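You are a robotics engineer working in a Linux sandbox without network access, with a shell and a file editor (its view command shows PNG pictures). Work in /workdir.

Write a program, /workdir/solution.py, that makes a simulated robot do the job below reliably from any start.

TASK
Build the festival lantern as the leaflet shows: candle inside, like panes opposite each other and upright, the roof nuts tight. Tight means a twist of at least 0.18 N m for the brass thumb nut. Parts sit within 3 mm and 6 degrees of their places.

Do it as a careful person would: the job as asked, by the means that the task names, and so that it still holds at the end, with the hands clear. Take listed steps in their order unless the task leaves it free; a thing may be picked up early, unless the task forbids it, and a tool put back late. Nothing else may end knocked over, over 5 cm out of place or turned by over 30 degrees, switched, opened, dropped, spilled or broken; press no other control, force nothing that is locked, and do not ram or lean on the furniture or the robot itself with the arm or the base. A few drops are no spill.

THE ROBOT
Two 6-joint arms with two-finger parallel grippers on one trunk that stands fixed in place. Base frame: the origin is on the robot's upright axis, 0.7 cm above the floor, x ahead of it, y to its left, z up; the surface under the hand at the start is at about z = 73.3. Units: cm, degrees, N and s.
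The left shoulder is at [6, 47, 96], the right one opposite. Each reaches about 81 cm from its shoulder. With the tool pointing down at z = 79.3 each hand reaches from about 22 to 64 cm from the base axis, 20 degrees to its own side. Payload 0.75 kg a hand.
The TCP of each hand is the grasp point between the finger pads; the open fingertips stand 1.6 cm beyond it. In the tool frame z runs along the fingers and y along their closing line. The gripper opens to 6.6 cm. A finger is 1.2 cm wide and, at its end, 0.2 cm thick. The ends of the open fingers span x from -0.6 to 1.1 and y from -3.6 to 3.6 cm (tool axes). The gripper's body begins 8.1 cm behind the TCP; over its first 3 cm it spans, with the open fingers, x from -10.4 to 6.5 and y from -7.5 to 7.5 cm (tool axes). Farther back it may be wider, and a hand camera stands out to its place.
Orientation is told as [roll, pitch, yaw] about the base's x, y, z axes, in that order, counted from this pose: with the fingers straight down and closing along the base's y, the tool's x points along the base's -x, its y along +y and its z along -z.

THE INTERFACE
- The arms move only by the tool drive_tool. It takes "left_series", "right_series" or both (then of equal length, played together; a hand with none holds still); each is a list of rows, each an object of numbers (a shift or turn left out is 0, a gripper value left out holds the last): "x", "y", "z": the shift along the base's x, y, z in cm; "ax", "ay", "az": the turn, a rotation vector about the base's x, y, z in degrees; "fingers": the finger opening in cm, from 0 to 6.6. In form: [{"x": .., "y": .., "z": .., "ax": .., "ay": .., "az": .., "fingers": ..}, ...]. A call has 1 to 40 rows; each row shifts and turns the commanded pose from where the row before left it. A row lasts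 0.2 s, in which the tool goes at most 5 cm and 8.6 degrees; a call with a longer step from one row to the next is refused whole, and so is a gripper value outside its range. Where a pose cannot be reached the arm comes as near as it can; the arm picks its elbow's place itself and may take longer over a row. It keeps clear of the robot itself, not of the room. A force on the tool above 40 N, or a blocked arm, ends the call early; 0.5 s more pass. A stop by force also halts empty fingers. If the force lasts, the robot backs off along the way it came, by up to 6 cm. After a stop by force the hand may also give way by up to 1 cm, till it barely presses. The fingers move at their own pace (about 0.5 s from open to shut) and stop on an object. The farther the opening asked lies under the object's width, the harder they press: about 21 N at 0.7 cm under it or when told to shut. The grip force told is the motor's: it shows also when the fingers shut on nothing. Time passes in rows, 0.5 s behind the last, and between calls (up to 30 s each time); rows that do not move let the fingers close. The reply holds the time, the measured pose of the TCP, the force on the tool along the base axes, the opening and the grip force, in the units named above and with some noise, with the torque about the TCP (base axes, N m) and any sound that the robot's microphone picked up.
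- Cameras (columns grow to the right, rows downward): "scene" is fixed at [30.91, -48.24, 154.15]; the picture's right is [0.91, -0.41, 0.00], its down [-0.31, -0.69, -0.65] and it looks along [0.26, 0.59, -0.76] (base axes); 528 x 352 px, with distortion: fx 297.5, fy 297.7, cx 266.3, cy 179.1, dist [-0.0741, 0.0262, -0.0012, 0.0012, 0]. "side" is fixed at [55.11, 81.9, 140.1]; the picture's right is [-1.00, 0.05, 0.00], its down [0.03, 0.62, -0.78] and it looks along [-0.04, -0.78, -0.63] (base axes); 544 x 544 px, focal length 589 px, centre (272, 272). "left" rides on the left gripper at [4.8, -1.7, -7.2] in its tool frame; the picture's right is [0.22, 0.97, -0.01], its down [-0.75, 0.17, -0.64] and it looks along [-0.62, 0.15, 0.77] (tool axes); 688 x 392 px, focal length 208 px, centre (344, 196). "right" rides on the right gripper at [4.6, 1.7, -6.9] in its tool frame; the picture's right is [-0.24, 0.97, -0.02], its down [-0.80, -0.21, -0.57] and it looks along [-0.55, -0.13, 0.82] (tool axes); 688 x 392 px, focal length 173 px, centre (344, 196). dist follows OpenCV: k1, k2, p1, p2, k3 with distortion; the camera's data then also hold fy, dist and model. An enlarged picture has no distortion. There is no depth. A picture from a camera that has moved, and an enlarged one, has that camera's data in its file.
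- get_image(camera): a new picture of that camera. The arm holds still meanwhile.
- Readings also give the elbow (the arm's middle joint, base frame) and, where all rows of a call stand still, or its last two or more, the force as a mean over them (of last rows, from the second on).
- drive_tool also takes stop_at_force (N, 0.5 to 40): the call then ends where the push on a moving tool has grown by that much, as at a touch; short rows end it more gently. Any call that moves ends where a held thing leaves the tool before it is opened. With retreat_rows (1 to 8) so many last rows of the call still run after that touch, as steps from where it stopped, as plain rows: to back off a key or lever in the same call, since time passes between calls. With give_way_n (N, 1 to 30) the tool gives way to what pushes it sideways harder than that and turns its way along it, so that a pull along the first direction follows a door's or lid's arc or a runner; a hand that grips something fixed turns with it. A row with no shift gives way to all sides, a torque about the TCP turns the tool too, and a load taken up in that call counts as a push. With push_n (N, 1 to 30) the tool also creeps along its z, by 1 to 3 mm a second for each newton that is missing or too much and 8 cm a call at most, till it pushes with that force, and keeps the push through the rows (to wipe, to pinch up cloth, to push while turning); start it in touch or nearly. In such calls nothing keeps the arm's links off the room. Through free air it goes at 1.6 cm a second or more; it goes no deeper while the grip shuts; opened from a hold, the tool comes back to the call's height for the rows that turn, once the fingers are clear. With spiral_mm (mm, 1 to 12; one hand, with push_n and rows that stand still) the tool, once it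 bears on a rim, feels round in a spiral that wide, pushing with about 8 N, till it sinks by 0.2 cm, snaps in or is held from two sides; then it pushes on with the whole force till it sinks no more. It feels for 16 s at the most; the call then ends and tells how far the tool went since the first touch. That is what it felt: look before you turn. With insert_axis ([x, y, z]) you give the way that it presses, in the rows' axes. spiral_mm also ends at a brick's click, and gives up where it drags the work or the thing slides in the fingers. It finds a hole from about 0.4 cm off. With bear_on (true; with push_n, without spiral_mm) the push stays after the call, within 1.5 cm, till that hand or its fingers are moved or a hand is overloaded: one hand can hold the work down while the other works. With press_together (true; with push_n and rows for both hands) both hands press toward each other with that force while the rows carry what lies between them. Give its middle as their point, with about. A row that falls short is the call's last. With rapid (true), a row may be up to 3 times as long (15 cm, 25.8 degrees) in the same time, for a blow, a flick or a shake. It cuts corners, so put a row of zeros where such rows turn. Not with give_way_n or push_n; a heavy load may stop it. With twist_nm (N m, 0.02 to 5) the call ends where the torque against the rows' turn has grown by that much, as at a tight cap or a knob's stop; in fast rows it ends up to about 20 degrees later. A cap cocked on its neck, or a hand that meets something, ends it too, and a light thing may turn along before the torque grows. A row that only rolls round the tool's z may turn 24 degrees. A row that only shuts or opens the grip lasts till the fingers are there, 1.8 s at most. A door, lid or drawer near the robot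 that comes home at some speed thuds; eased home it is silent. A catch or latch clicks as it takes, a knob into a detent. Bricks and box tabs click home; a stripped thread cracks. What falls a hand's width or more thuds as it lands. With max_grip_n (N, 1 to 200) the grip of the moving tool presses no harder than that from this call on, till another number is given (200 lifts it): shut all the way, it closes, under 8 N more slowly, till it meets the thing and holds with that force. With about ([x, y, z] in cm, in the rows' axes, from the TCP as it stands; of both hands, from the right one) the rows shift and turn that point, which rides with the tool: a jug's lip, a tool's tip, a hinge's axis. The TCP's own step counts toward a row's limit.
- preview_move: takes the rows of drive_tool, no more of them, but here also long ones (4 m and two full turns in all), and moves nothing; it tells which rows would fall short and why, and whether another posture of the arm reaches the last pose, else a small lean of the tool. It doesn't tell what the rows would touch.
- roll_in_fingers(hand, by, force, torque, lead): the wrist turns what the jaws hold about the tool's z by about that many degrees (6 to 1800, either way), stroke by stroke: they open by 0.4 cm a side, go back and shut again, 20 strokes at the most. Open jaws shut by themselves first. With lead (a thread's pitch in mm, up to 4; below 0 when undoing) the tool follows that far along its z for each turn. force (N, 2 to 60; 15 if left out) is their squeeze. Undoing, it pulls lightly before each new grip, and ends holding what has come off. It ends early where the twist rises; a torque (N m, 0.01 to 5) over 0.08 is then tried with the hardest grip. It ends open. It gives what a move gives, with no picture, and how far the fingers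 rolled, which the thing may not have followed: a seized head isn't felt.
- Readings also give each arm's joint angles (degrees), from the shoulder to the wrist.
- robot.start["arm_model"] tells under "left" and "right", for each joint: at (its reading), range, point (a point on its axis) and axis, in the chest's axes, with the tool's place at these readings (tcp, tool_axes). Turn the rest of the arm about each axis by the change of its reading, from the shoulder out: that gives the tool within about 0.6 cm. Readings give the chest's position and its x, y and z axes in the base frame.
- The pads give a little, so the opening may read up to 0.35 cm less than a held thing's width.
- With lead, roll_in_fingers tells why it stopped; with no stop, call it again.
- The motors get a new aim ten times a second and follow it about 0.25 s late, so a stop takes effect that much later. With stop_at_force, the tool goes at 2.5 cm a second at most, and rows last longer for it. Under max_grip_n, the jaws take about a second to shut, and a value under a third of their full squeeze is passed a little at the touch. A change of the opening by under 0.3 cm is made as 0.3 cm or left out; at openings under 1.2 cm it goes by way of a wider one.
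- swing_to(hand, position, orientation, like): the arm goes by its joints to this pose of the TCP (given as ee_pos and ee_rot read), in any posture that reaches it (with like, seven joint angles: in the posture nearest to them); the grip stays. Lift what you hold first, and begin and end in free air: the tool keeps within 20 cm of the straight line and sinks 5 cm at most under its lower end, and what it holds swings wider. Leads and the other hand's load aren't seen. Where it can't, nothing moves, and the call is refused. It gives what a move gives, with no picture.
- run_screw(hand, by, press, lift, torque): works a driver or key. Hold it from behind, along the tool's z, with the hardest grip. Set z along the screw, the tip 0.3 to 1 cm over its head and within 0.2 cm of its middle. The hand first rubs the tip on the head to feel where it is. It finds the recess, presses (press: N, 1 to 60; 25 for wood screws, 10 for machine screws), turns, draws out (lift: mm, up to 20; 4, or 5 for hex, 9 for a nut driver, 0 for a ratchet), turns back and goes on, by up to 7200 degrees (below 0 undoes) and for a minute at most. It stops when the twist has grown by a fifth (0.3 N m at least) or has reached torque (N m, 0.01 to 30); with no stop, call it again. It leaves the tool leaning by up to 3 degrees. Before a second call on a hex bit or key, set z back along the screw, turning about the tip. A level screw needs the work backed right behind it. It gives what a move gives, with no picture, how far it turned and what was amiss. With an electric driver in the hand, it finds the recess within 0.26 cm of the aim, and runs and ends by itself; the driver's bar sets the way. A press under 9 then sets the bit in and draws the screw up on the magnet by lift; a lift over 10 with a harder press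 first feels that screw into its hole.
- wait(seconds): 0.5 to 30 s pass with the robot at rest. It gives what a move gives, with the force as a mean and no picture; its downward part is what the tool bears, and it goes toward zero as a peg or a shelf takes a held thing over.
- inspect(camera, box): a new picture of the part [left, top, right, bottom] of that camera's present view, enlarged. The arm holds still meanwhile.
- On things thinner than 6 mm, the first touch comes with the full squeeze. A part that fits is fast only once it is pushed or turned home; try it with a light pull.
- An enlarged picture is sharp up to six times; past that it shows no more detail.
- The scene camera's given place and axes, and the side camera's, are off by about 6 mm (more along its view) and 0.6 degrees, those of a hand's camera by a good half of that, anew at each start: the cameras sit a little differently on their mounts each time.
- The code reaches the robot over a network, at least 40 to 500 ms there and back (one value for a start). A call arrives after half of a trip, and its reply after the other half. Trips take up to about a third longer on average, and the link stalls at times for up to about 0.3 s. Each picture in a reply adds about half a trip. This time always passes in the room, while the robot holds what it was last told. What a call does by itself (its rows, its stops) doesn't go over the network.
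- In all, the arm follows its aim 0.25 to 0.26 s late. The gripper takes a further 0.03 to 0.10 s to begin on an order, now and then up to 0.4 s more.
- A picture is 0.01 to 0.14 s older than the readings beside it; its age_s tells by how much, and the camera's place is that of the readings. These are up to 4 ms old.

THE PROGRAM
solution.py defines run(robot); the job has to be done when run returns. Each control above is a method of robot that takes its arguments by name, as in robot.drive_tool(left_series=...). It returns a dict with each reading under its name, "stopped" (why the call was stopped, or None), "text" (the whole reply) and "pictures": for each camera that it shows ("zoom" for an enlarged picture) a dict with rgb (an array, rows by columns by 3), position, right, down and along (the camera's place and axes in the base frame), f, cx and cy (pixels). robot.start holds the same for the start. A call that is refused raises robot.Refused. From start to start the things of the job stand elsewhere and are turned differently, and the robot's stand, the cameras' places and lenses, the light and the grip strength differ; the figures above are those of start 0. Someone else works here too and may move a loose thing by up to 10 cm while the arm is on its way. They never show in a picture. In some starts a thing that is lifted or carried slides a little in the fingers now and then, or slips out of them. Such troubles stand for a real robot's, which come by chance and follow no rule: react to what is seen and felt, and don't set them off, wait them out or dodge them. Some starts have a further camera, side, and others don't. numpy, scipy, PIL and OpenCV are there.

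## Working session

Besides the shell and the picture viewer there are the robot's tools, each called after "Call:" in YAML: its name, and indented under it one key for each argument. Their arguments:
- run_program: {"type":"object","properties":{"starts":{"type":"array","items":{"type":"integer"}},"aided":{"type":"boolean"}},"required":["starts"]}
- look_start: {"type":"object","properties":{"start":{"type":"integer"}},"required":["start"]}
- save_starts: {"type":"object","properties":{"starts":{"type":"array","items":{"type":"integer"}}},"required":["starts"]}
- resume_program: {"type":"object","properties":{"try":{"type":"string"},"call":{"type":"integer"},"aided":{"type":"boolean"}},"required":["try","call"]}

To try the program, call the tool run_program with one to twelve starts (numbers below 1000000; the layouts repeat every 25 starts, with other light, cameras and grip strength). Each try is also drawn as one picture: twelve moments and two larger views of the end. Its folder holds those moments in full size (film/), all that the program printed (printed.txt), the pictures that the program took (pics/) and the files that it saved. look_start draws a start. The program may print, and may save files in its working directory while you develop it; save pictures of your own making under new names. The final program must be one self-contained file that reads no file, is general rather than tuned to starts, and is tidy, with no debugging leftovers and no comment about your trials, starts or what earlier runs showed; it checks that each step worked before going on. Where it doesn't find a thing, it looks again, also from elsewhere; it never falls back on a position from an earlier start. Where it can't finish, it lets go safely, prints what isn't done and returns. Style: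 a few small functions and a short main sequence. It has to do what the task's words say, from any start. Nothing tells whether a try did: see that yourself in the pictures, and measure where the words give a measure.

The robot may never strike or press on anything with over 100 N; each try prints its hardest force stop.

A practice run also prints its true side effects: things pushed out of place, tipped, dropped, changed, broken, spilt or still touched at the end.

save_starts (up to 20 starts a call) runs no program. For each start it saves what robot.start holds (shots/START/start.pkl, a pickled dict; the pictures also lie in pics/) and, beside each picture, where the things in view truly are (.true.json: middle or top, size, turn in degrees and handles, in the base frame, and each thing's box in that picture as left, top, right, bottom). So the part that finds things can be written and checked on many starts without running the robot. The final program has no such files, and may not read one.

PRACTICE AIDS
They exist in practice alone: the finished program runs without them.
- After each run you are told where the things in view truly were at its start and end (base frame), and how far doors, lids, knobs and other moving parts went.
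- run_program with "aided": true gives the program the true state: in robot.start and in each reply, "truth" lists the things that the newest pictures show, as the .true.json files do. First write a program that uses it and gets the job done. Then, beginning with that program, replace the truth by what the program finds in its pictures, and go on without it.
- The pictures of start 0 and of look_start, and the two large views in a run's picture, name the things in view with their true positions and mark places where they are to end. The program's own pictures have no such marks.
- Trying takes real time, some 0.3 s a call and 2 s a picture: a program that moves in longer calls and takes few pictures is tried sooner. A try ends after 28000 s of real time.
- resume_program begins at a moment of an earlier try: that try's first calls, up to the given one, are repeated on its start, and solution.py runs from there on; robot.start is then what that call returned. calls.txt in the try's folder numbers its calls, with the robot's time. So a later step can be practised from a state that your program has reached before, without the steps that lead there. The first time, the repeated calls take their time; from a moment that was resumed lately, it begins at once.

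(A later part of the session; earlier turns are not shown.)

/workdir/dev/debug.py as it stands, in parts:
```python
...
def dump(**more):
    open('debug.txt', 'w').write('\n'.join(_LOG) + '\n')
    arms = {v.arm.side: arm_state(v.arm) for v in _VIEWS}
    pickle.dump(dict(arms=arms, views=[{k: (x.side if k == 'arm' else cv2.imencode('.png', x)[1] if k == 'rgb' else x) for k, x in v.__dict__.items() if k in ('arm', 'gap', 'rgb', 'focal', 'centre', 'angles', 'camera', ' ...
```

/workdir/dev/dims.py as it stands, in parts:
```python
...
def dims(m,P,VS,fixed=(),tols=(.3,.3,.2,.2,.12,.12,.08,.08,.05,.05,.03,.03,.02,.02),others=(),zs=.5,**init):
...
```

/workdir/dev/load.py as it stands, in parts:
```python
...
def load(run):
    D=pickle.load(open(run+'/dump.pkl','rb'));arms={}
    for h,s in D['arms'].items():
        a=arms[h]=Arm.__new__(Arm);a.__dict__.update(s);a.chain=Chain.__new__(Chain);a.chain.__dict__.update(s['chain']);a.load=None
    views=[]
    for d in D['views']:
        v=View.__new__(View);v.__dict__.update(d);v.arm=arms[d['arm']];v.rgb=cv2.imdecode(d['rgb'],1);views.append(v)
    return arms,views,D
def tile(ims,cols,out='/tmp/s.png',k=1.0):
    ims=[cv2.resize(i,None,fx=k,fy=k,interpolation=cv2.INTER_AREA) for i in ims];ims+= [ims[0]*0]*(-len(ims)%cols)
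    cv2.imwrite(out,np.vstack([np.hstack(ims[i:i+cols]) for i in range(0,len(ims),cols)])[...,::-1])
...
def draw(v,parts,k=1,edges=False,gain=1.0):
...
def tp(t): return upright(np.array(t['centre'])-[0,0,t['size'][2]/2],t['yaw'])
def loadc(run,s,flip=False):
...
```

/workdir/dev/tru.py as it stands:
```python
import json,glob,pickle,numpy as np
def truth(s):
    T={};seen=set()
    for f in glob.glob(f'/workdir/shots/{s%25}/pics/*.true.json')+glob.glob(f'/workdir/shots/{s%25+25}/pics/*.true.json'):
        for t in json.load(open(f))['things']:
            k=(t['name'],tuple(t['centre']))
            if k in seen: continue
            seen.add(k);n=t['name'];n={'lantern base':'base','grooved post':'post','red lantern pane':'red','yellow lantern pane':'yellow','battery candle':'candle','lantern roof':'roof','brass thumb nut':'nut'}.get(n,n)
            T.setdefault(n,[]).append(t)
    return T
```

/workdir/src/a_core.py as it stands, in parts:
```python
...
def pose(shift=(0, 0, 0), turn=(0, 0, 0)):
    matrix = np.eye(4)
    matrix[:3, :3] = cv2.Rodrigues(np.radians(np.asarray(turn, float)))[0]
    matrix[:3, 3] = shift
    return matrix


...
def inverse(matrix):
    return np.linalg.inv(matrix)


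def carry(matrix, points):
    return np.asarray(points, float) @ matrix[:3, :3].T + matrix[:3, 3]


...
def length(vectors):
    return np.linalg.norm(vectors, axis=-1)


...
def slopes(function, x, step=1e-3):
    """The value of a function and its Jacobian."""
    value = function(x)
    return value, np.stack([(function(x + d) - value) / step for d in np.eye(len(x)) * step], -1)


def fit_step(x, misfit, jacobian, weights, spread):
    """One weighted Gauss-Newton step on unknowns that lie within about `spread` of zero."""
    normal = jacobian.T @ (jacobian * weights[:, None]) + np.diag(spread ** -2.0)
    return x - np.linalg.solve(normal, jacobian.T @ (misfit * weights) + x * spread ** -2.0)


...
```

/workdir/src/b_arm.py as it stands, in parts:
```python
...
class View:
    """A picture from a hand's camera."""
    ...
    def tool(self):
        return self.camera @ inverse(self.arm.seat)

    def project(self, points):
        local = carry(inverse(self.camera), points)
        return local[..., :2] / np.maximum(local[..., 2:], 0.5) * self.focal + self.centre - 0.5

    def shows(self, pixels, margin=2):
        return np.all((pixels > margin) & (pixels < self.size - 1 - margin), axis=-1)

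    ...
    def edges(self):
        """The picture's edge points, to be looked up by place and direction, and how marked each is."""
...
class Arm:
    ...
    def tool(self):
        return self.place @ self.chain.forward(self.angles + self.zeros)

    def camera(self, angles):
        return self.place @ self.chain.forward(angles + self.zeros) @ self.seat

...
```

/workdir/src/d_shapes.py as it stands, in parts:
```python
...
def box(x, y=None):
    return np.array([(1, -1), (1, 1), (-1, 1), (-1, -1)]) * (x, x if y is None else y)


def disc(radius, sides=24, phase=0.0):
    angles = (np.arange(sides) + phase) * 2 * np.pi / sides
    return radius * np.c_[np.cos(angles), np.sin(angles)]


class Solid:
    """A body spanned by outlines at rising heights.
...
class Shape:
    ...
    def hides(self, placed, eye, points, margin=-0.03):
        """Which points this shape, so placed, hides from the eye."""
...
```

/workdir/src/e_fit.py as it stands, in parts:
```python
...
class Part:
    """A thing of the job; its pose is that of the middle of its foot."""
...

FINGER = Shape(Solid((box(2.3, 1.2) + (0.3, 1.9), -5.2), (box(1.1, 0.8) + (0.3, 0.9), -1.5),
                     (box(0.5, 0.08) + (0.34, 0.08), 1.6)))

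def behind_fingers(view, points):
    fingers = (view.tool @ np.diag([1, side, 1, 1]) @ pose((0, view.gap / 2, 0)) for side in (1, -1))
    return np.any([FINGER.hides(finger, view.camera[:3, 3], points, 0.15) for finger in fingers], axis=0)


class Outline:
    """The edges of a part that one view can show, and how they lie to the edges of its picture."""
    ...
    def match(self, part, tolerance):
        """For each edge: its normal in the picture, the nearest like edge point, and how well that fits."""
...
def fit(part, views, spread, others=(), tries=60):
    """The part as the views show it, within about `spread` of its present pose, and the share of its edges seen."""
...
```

View /tmp/s.png

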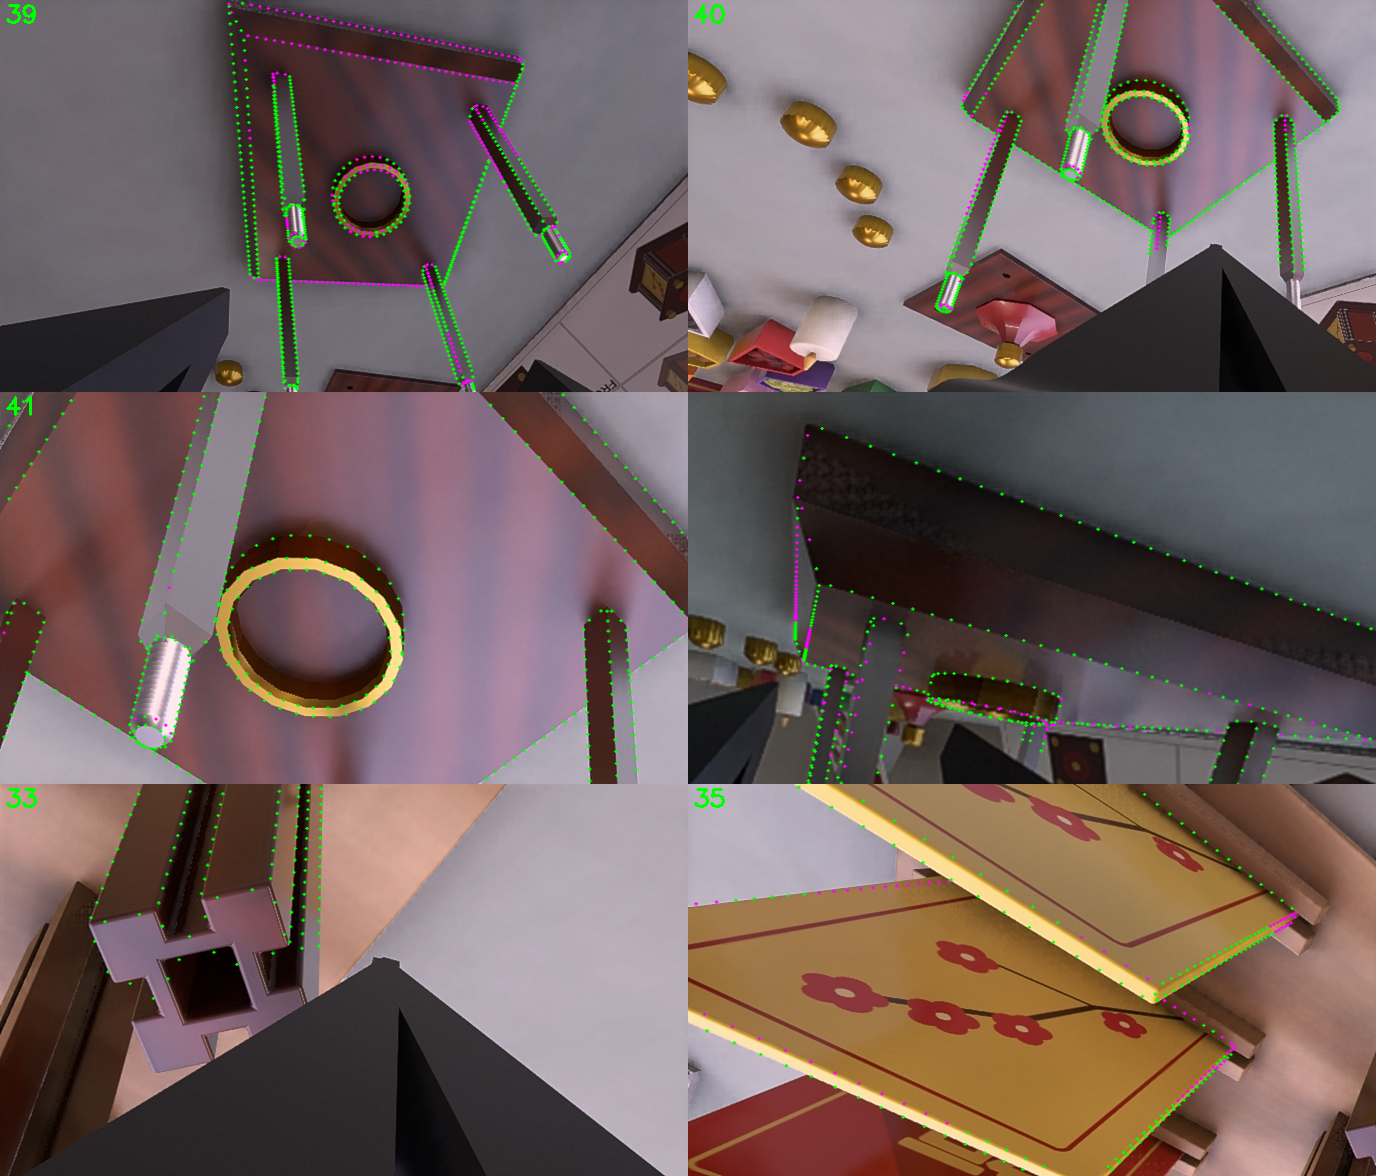

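```bash
cd /workdir && cat > /tmp/e.py <<'E'
exec(open('dev/dims.py').read())
import json,copy
arms,_,_=loadc('runs/016_start22',22)
F=[f for f in sorted(glob.glob('runs/015_start22/pics/*.png')) if '/000' not in f]
def mk(f,h):
    j=json.load(open(f[:-4]+'.json'));j['rgb']=cv2.imread(f)[...,::-1];v=View(arms[h],j);v.n=0;return v
behind_fingers=lambda v,p:np.zeros(len(p),bool)
def m_f(zt=1.6,xa=-.12,xb=.8,yi=0.0,yo=.15,xa1=-.9,xb1=1.8,yi1=.35,yo1=1.9):
    z1=-3.4
    return Shape(Solid((np.array([(xb1,yi1),(xb1,yo1),(xa1,yo1),(xa1,yi1)]),z1),(np.array([(xb,yi),(xb,yo),(xa,yo),(xa,yi)]),zt),spacing=.15))
def local(v,tool,gap):
    out=[]
    for sd in (1,-1):
        w=copy.copy(v);w.camera=pose((0,-gap/2,0))@np.diag([1,sd,1,1.])@inverse(tool)@v.camera;out.append(w)
    return out
VS=[]
for k,gap in enumerate((2.21,2.21,2.21,2.21,2.21,0,6.58,6.58,6.58)):
    v=mk(F[3*k],'right');v.edges;VS+=local(v,mk(F[3*k+2],'left').tool,gap)
    P=Part('f',m_f(),np.eye(4));tool=mk(F[3*k+2],'left').tool
    S=[fit(Part('f',m_f(),tool@np.diag([1,sd,1,1.])@pose((0,gap/2,0))),[v],[.3,.3,.3,0,0,0,0])[0].pose[:3,3]-carry(tool,(0,sd*gap/2,0)) for sd in (1,-1)];print(k,*S)
def dims0(m,VS,tols,**init):
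    d={k:v.default for k,v in inspect.signature(m).parameters.items()}|init;K=list(d);x0=np.array([d[k] for k in K]);x=np.zeros(len(K)+3*len(VS));cache={}
    def parts(x):
        key=tuple(x[:len(K)])
        if key not in cache: cache[key]=m(*(x0+x[:len(K)]))
        return [[Part('f',cache[key],pose(s*[1,sd,1])) for sd in (1,-1)] for s in x[len(K):].reshape(-1,3)]
    for tol in tols:
        Q=parts(x);O=[];idx={e.tobytes():i for i,e in enumerate(Q[0][0].shape.edges)}
        for k,vv in enumerate(VS):
            for j,v in enumerate(vv):
                o=Outline(Q[k][j],v,[],2000);keep=o.edges[:,0,2]>-3.3;o.edges=o.edges[keep];o.pixel=o.pixel[keep]
                O.append((k,j,v,[idx[e.tobytes()] for e in o.edges],*o.match(Q[k][j],tol),np.maximum(tol/o.pixel,.7)))
        def mis(x):
            Q=parts(x);return np.concatenate([((v.project(carry(Q[k][j].placed,Q[k][j].shape.edges[i,0]))-f)*n).sum(1) for k,j,v,i,n,f,w,wd in O])
        x=fit_step(x,*slopes(mis,x,1e-6),np.concatenate([(.3*o[6]/o[7])**2 for o in O]),np.r_[[.3]*len(K),[.1]*3*len(VS)])
    X=x[len(K):].reshape(-1,3);print({k:round(float(v),3) for k,v in zip(K,x0+x[:len(K)])},X.T,X.std(0),np.concatenate([o[6] for o in O]).mean().round(2),sep='\n')
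    return parts(x)
tols=(.3,.2,.2,.12,.12,.08,.05,.05,.03,.02)
Q=dims0(m_f,[VS[2*k:2*k+2] for k in range(9)],tols);ims=[draw(VS[2*k],Q[k][:1],gain=2) for k in (1,3,6,7)]
W=[]
for s in (0,1,2,3,5,8,11,12,14,15,17,22):
    _,V,_=loadc(f'runs/016_start{s}',s);W+=[local(v,v.tool,v.gap) for v in (V[9],V[21])]
Q=dims0(m_f,W,tols);ims+=[draw(W[k][j],Q[k][j:j+1],gain=2) for k,j in ((0,0),(0,1))]
tile(ims,2)
E
python3 /tmp/e.py
```

```text
0 [-0.02 -0.02  0.18] [-0.09  0.01  0.18]
1 [ 0.05 -0.08  0.21] [ 0.21 -0.03 -0.17]
2 [ 0.05 -0.06  0.21] [ 0.15 -0.1  -0.01]
3 [ 0.06 -0.06  0.09] [ 0.11 -0.05 -0.08]
4 [ 0.05 -0.08  0.17] [ 0.12 -0.05 -0.12]
5 [ 0.12 -0.09  0.07] [ 0.11 -0.1   0.15]
6 [ 0.07 -0.04  0.08] [ 0.15 -0.12 -0.  ]
7 [ 0.08 -0.09  0.21] [ 0.12 -0.13  0.21]
8 [ 0.12 -0.1   0.18] [ 0.15 -0.07  0.01]
{'zt': 1.393, 'xa': -0.165, 'xb': 0.772, 'yi': 0.011, 'yo': 0.117, 'xa1': -0.728, 'xb1': 1.696, 'yi1': 0.412, 'yo1': 2.234}
[[ 0.02 -0.07 -0.05  0.    0.14  0.04  0.03 -0.07 -0.04]
 [-0.01 -0.01 -0.08 -0.1  -0.11 -0.1  -0.12 -0.06  0.08]
 [-0.02 -0.01 -0.01 -0.02  0.01  0.02  0.03 -0.01  0.01]]
[0.06 0.06 0.02]
0.39
{'zt': 1.528, 'xa': -0.118, 'xb': 0.872, 'yi': -0.021, 'yo': 0.093, 'xa1': -1.868, 'xb1': 1.867, 'yi1': 0.452, 'yo1': 2.252}
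[[-0.03  0.    0.04  0.04  0.05  0.02 -0.09 -0.02 -0.06 -0.01 -0.   -0.01 -0.03  0.05  0.01  0.03 -0.01  0.01  0.03  0.04 -0.   -0.05 -0.08 -0.01]
 [-0.02  0.02 -0.1   0.04  0.01  0.   -0.04  0.04 -0.07  0.03 -0.04  0.03 -0.02 -0.06 -0.01 -0.01 -0.03  0.04 -0.03  0.02 -0.08 -0.01 -0.05  0.02]
 [ 0.01  0.06  0.09  0.01  0.01 -0.   -0.14  0.   -0.06 -0.01  0.03  0.02  0.01  0.01  0.   -0.01 -0.05  0.    0.04  0.04  0.02 -0.02 -0.02  0.02]]
[0.04 0.04 0.04]
0.74
```

View /tmp/s.png

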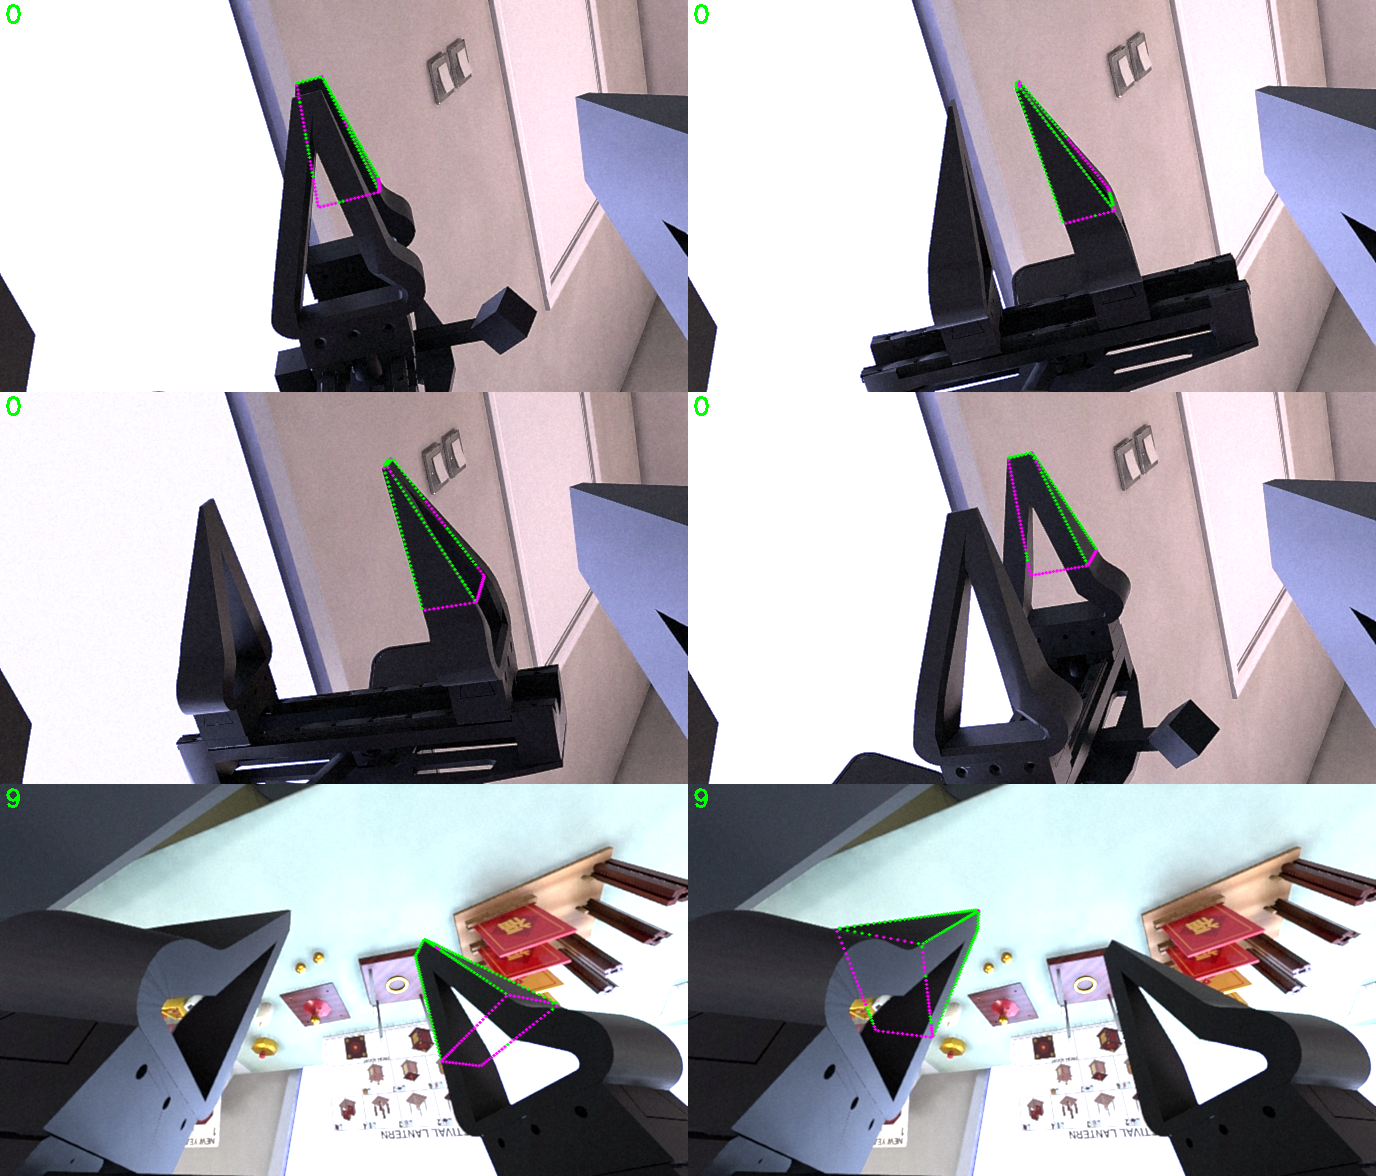

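```bash
cd /workdir && python3 - <<'E'
s=open('src/e_fit.py').read()
a=s.index('FINGER = ');b=s.index('def behind_fingers')
s=s[:a]+s[b:]
s=s.replace("points, 0.15)","points, 0.1)")
open('src/e_fit.py','w').write(s)
s=open('src/d_shapes.py').read()
s+='''

# The parts at their usual size; the lantern's scale is measured.
RODS, FLOOR, POST_HEIGHT, EAVES = box(5.5), 2.2, 11.5, 0.8
GROOVED = np.concatenate([np.array([(1.1, -1.1), (1.1, -0.25), (0.7, -0.25), (0.7, 0.25), (1.1, 0.25)])
                          @ pose(turn=(0, 0, -angle))[:2, :2] for angle in range(0, 360, 90)])
BASE = Shape(Solid((box(7.8), 0), (box(7.8), 1.1), (box(7.2), FLOOR)),
             Solid((disc(2.42), FLOOR), (disc(2.42), 3.1)), Solid((disc(2.12), FLOOR), (disc(2.12), 3.1), hollow=True),
             *[Solid((box(0.4), FLOOR), (box(0.4), 12.85), (box(0.27), 13.5), at=rod) for rod in RODS],
             *[Solid((disc(0.3, 12), 13.5), (disc(0.3, 12), 15.05), (disc(0.21, 12), 15.2), at=rod, spacing=0.15)
               for rod in RODS])
POST = Shape(Solid((GROOVED, 0), (GROOVED, POST_HEIGHT), spacing=0.2),
             Solid((box(0.43), 0), (box(0.43), POST_HEIGHT), hollow=True, spacing=0.2))
PANE = Shape(Solid((box(4.72, 0.2), 0), (box(4.72, 0.2), 11.4), spacing=0.2))
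CANDLE = Shape(Solid((disc(1.88, 32), 0), (disc(1.88, 32), 5.5)),
               Solid((disc(0.3, 12), 5.5), (disc(0.43, 12), 6.2), (disc(0.08, 12), 7.3)))
ROOF = Shape(Solid((box(7.8), 0), (box(7.8), EAVES)),
             *[Solid((disc(0.38, 12), 0), (disc(0.38, 12), EAVES), at=rod, hollow=True) for rod in RODS],
             Solid((disc(4.13, 8, 0.5), EAVES), (disc(4.13, 8, 0.5), 1), (disc(0.9, 8, 0.5), 4)),
             Solid((disc(1.12), 4), (disc(1.12), 5.9)))
NUT = Shape(Solid((disc(1.22, 32), 0), (disc(1.22, 32), 1.2), (disc(0.6, 32), 1.72), (disc(0.1, 32), 1.85)))
FINGER = Shape(Solid((box(1.87, 0.9) + (0, 1.35), -3.4), (box(0.5, 0.05) + (0.37, 0.05), 1.55)),
               Solid((box(3.5, 2.5) + (-1, 3), -9), (box(2.65, 1.1) + (0.15, 1.65), -5), (box(2.3, 1) + (0.3, 1.45), -3.8)))
'''
open('src/d_shapes.py','w').write(s)
E
cat > dev/truthfit.py <<'E'
exec(open('dev/load.py').read())
M=dict(base=BASE,roof=ROOF,candle=CANDLE,nut=NUT,post=POST,red=PANE,yellow=PANE)
for s in map(int,sys.argv[1:]):
    arms,V,X=loadc(f'runs/016_start{s}',s);T=truth(s);sc=T['base'][0]['size'][2]/15.2
    P=[Part(n,M[n],tp(t),sc) for n in M for t in T[n]];tz=P[0].pose[2,3]
    Q=[fit(p,V,[.7,.7,.3,.3,.3,3,0],P,tries=40) for p in P];print(s,' '.join('%s %.2f'%(q.name,a) for q,a in Q));Q=[q for q,a in Q]
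    C={}
    for v in V:
        g=np.mgrid[25:75:2,-50:50:2].reshape(2,-1).T;g=np.c_[g,np.full(len(g),tz)];px=v.project(g);ok=v.shows(px)&~behind_fingers(v,g);px=px[ok].round().astype(int)
        im=cv2.GaussianBlur(v.rgb,(0,0),.8)+6.;tab=im[px[:,1],px[:,0]];ref=np.median(tab,0);C.setdefault('table',[]).append(np.log(tab/ref)[::10])
        for q in Q:
            S={'base':[('wood',np.c_[disc(4.2,8),[2.2]*8]),('ring',np.c_[disc(2.27,8),[3.1]*8])],'roof':[('wood',np.c_[disc(6,8,.5),[.8]*8]),('cone',np.c_[disc(2.8,8),[1.6]*8]),('knob',[[0,0,5]])],'candle':[('candle',np.c_[disc(1.2,4),[5.5]*4]),('cside',[[0,0,1],[0,0,2]]),('flame',[[0,0,6.2]])],'nut':[('nut',np.c_[disc(.6,4),[1.2]*4])],'post':[('post',[[0,0,z] for z in (3,5,7,9,11)]),('pine',np.c_[disc(3,4),[0]*4])],'red':[('red',[[x,0,z] for x in (-3,3) for z in (5,8,11)])],'yellow':[('yellow',[[x,0,z] for x in (-3,3) for z in (5,8,11)])]}[q.name]
            for n,pts in S:
                w=carry(q.placed,pts);px=v.project(w);ok=v.shows(px)&~behind_fingers(v,w)&(length(w-v.camera[:3,3])<55)
                for o in Q:
                    if (o is not q or n=='pine') and ok.any(): ok&=~o.shape.hides(o.placed,v.camera[:3,3],w)
                px=px[ok].round().astype(int);C.setdefault(n,[]).append(np.log(im[px[:,1],px[:,0]]/ref))
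    pickle.dump(([(q.name,q.pose,q.scale) for q in Q],{n:np.concatenate(c) for n,c in C.items()}),open(f'cal/parts{s}.pkl','wb'))
E
export OMP_NUM_THREADS=1; python3 dev/truthfit.py 0 1 2 3 5 8 & python3 dev/truthfit.py 11 12 14 15 17 22; wait
cat > /tmp/e.py <<'E'
exec(open('dev/load.py').read())
A=[pickle.load(open(f,'rb'))[1] for f in glob.glob('cal/parts*.pkl')];ims=[]
for n in A[0]:
    c=np.concatenate([a[n] for a in A]);f=np.c_[c[:,0]-c[:,1],c[:,1]-c[:,2],c[:,1]];print('%7s'%n,len(c),*np.percentile(f,[3,16,50,84,97],axis=0).T)
E
python3 /tmp/e.py
```

```text
11 base 0.56 roof 0.58 candle 0.58 nut 0.57 nut 0.60 nut 0.59 nut 0.59 post 0.57 post 0.54 post 0.52 post 0.46 red 0.46 red 0.46 yellow 0.47 yellow 0.49
12 base 0.64 roof 0.63 candle 0.59 nut 0.69 nut 0.69 nut 0.64 nut 0.64 post 0.57 post 0.58 post 0.55 post 0.55 red 0.50 red 0.51 yellow 0.49 yellow 0.49
14 base 0.51 roof 0.54 candle 0.48 nut 0.58 nut 0.58 nut 0.58 nut 0.58 post 0.51 post 0.44 post 0.44 post 0.41 red 0.38 red 0.40 yellow 0.43 yellow 0.51
15 base 0.59 roof 0.61 candle 0.56 nut 0.57 nut 0.58 nut 0.63 nut 0.58 post 0.59 post 0.51 post 0.49 post 0.51 red 0.44 red 0.43 yellow 0.45 yellow 0.44
17 base 0.62 roof 0.65 candle 0.58 nut 0.64 nut 0.64 nut 0.62 nut 0.62 post 0.56 post 0.50 post 0.53 post 0.47 red 0.52 red 0.54 yellow 0.51 yellow 0.49
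22 base 0.63 roof 0.64 candle 0.61 nut 0.60 nut 0.62 nut 0.61 nut 0.62 post 0.54 post 0.56 post 0.50 post 0.49 red 0.54 red 0.50 yellow 0.50 yellow 0.51
0 base 0.55 roof 0.61 candle 0.51 nut 0.56 nut 0.57 nut 0.58 nut 0.56 post 0.54 post 0.48 post 0.44 post 0.45 red 0.38 red 0.42 yellow 0.48 yellow 0.52
1 base 0.61 roof 0.66 candle 0.56 nut 0.66 nut 0.68 nut 0.66 nut 0.63 nut 0.68 post 0.58 post 0.59 post 0.61 post 0.60 red 0.43 red 0.42 red 0.40 yellow 0.45 yellow 0.55
2 base 0.59 roof 0.62 candle 0.58 nut 0.62 nut 0.64 nut 0.64 nut 0.65 post 0.53 post 0.49 post 0.48 post 0.44 red 0.42 red 0.46 yellow 0.48 yellow 0.46
3 base 0.53 roof 0.56 candle 0.56 nut 0.53 nut 0.55 nut 0.55 nut 0.54 post 0.49 post 0.38 post 0.37 post 0.41 red 0.41 red 0.42 yellow 0.43 yellow 0.49
5 base 0.55 roof 0.61 candle 0.55 nut 0.58 nut 0.56 nut 0.56 nut 0.48 post 0.54 post 0.53 post 0.54 post 0.54 red 0.39 red 0.44 yellow 0.45 yellow 0.46
8 base 0.56 roof 0.60 candle 0.54 nut 0.58 nut 0.59 nut 0.58 nut 0.60 post 0.55 post 0.53 post 0.50 post 0.52 red 0.41 red 0.40 yellow 0.45 yellow 0.46
  table 17935 [-0.17 -0.06 -0.    0.27  0.79] [-0.16 -0.05 -0.    0.14  0.69] [-1.43 -0.72  0.    0.17  0.4 ]
   wood 2208 [-0.06  0.03  0.14  0.34  0.49] [-0.2  -0.16 -0.11 -0.    0.12] [-1.03 -0.8  -0.37 -0.13  0.06]
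   ring 1245 [-0.07  0.01  0.14  0.24  0.37] [-0.    0.24  0.38  0.52  0.64] [-0.88 -0.39  0.15  0.45  0.66]
   cone 983 [0.25 0.39 0.62 0.93 1.13] [-0.22 -0.18 -0.11  0.08  0.91] [-1.45 -1.19 -0.81 -0.33 -0.02]
   knob 122 [0.09 0.19 0.28 0.34 0.39] [0.66 0.79 0.94 1.2  1.46] [-0.68 -0.57 -0.32 -0.12  0.04]
 candle 496 [-0.08  0.01  0.07  0.11  0.2 ] [-0.    0.02  0.05  0.1   0.3 ] [-0.14  0.11  0.29  0.42  0.57]
  cside 245 [-0.08  0.01  0.08  0.11  0.13] [0.02 0.07 0.12 0.17 0.2 ] [-0.47 -0.32 -0.1   0.16  0.29]
  flame 123 [0.12 0.17 0.24 0.31 0.35] [0.13 0.24 0.4  0.52 0.65] [-0.53 -0.4  -0.21 -0.01  0.14]
    nut 1848 [0.1  0.19 0.26 0.33 0.39] [0.48 0.61 0.78 1.01 1.26] [-0.78 -0.44 -0.07  0.26  0.45]
   post 1892 [-0.02  0.15  0.37  0.59  0.79] [-0.22 -0.1   0.08  0.29  0.44] [-2.56 -1.96 -1.39 -0.86 -0.15]
   pine 962 [-0.11  0.01  0.14  0.22  0.28] [-0.11  0.04  0.14  0.23  0.31] [-0.68 -0.44 -0.22  0.07  0.27]
    red 1352 [0.27 0.57 0.86 1.18 1.48] [-0.18 -0.06  0.14  0.51  0.98] [-1.87 -1.52 -1.07 -0.63 -0.27]
 yellow 1317 [0.   0.1  0.21 0.31 0.38] [0.22 0.53 0.73 0.88 1.07] [-0.63 -0.45 -0.22  0.04  0.33]
```

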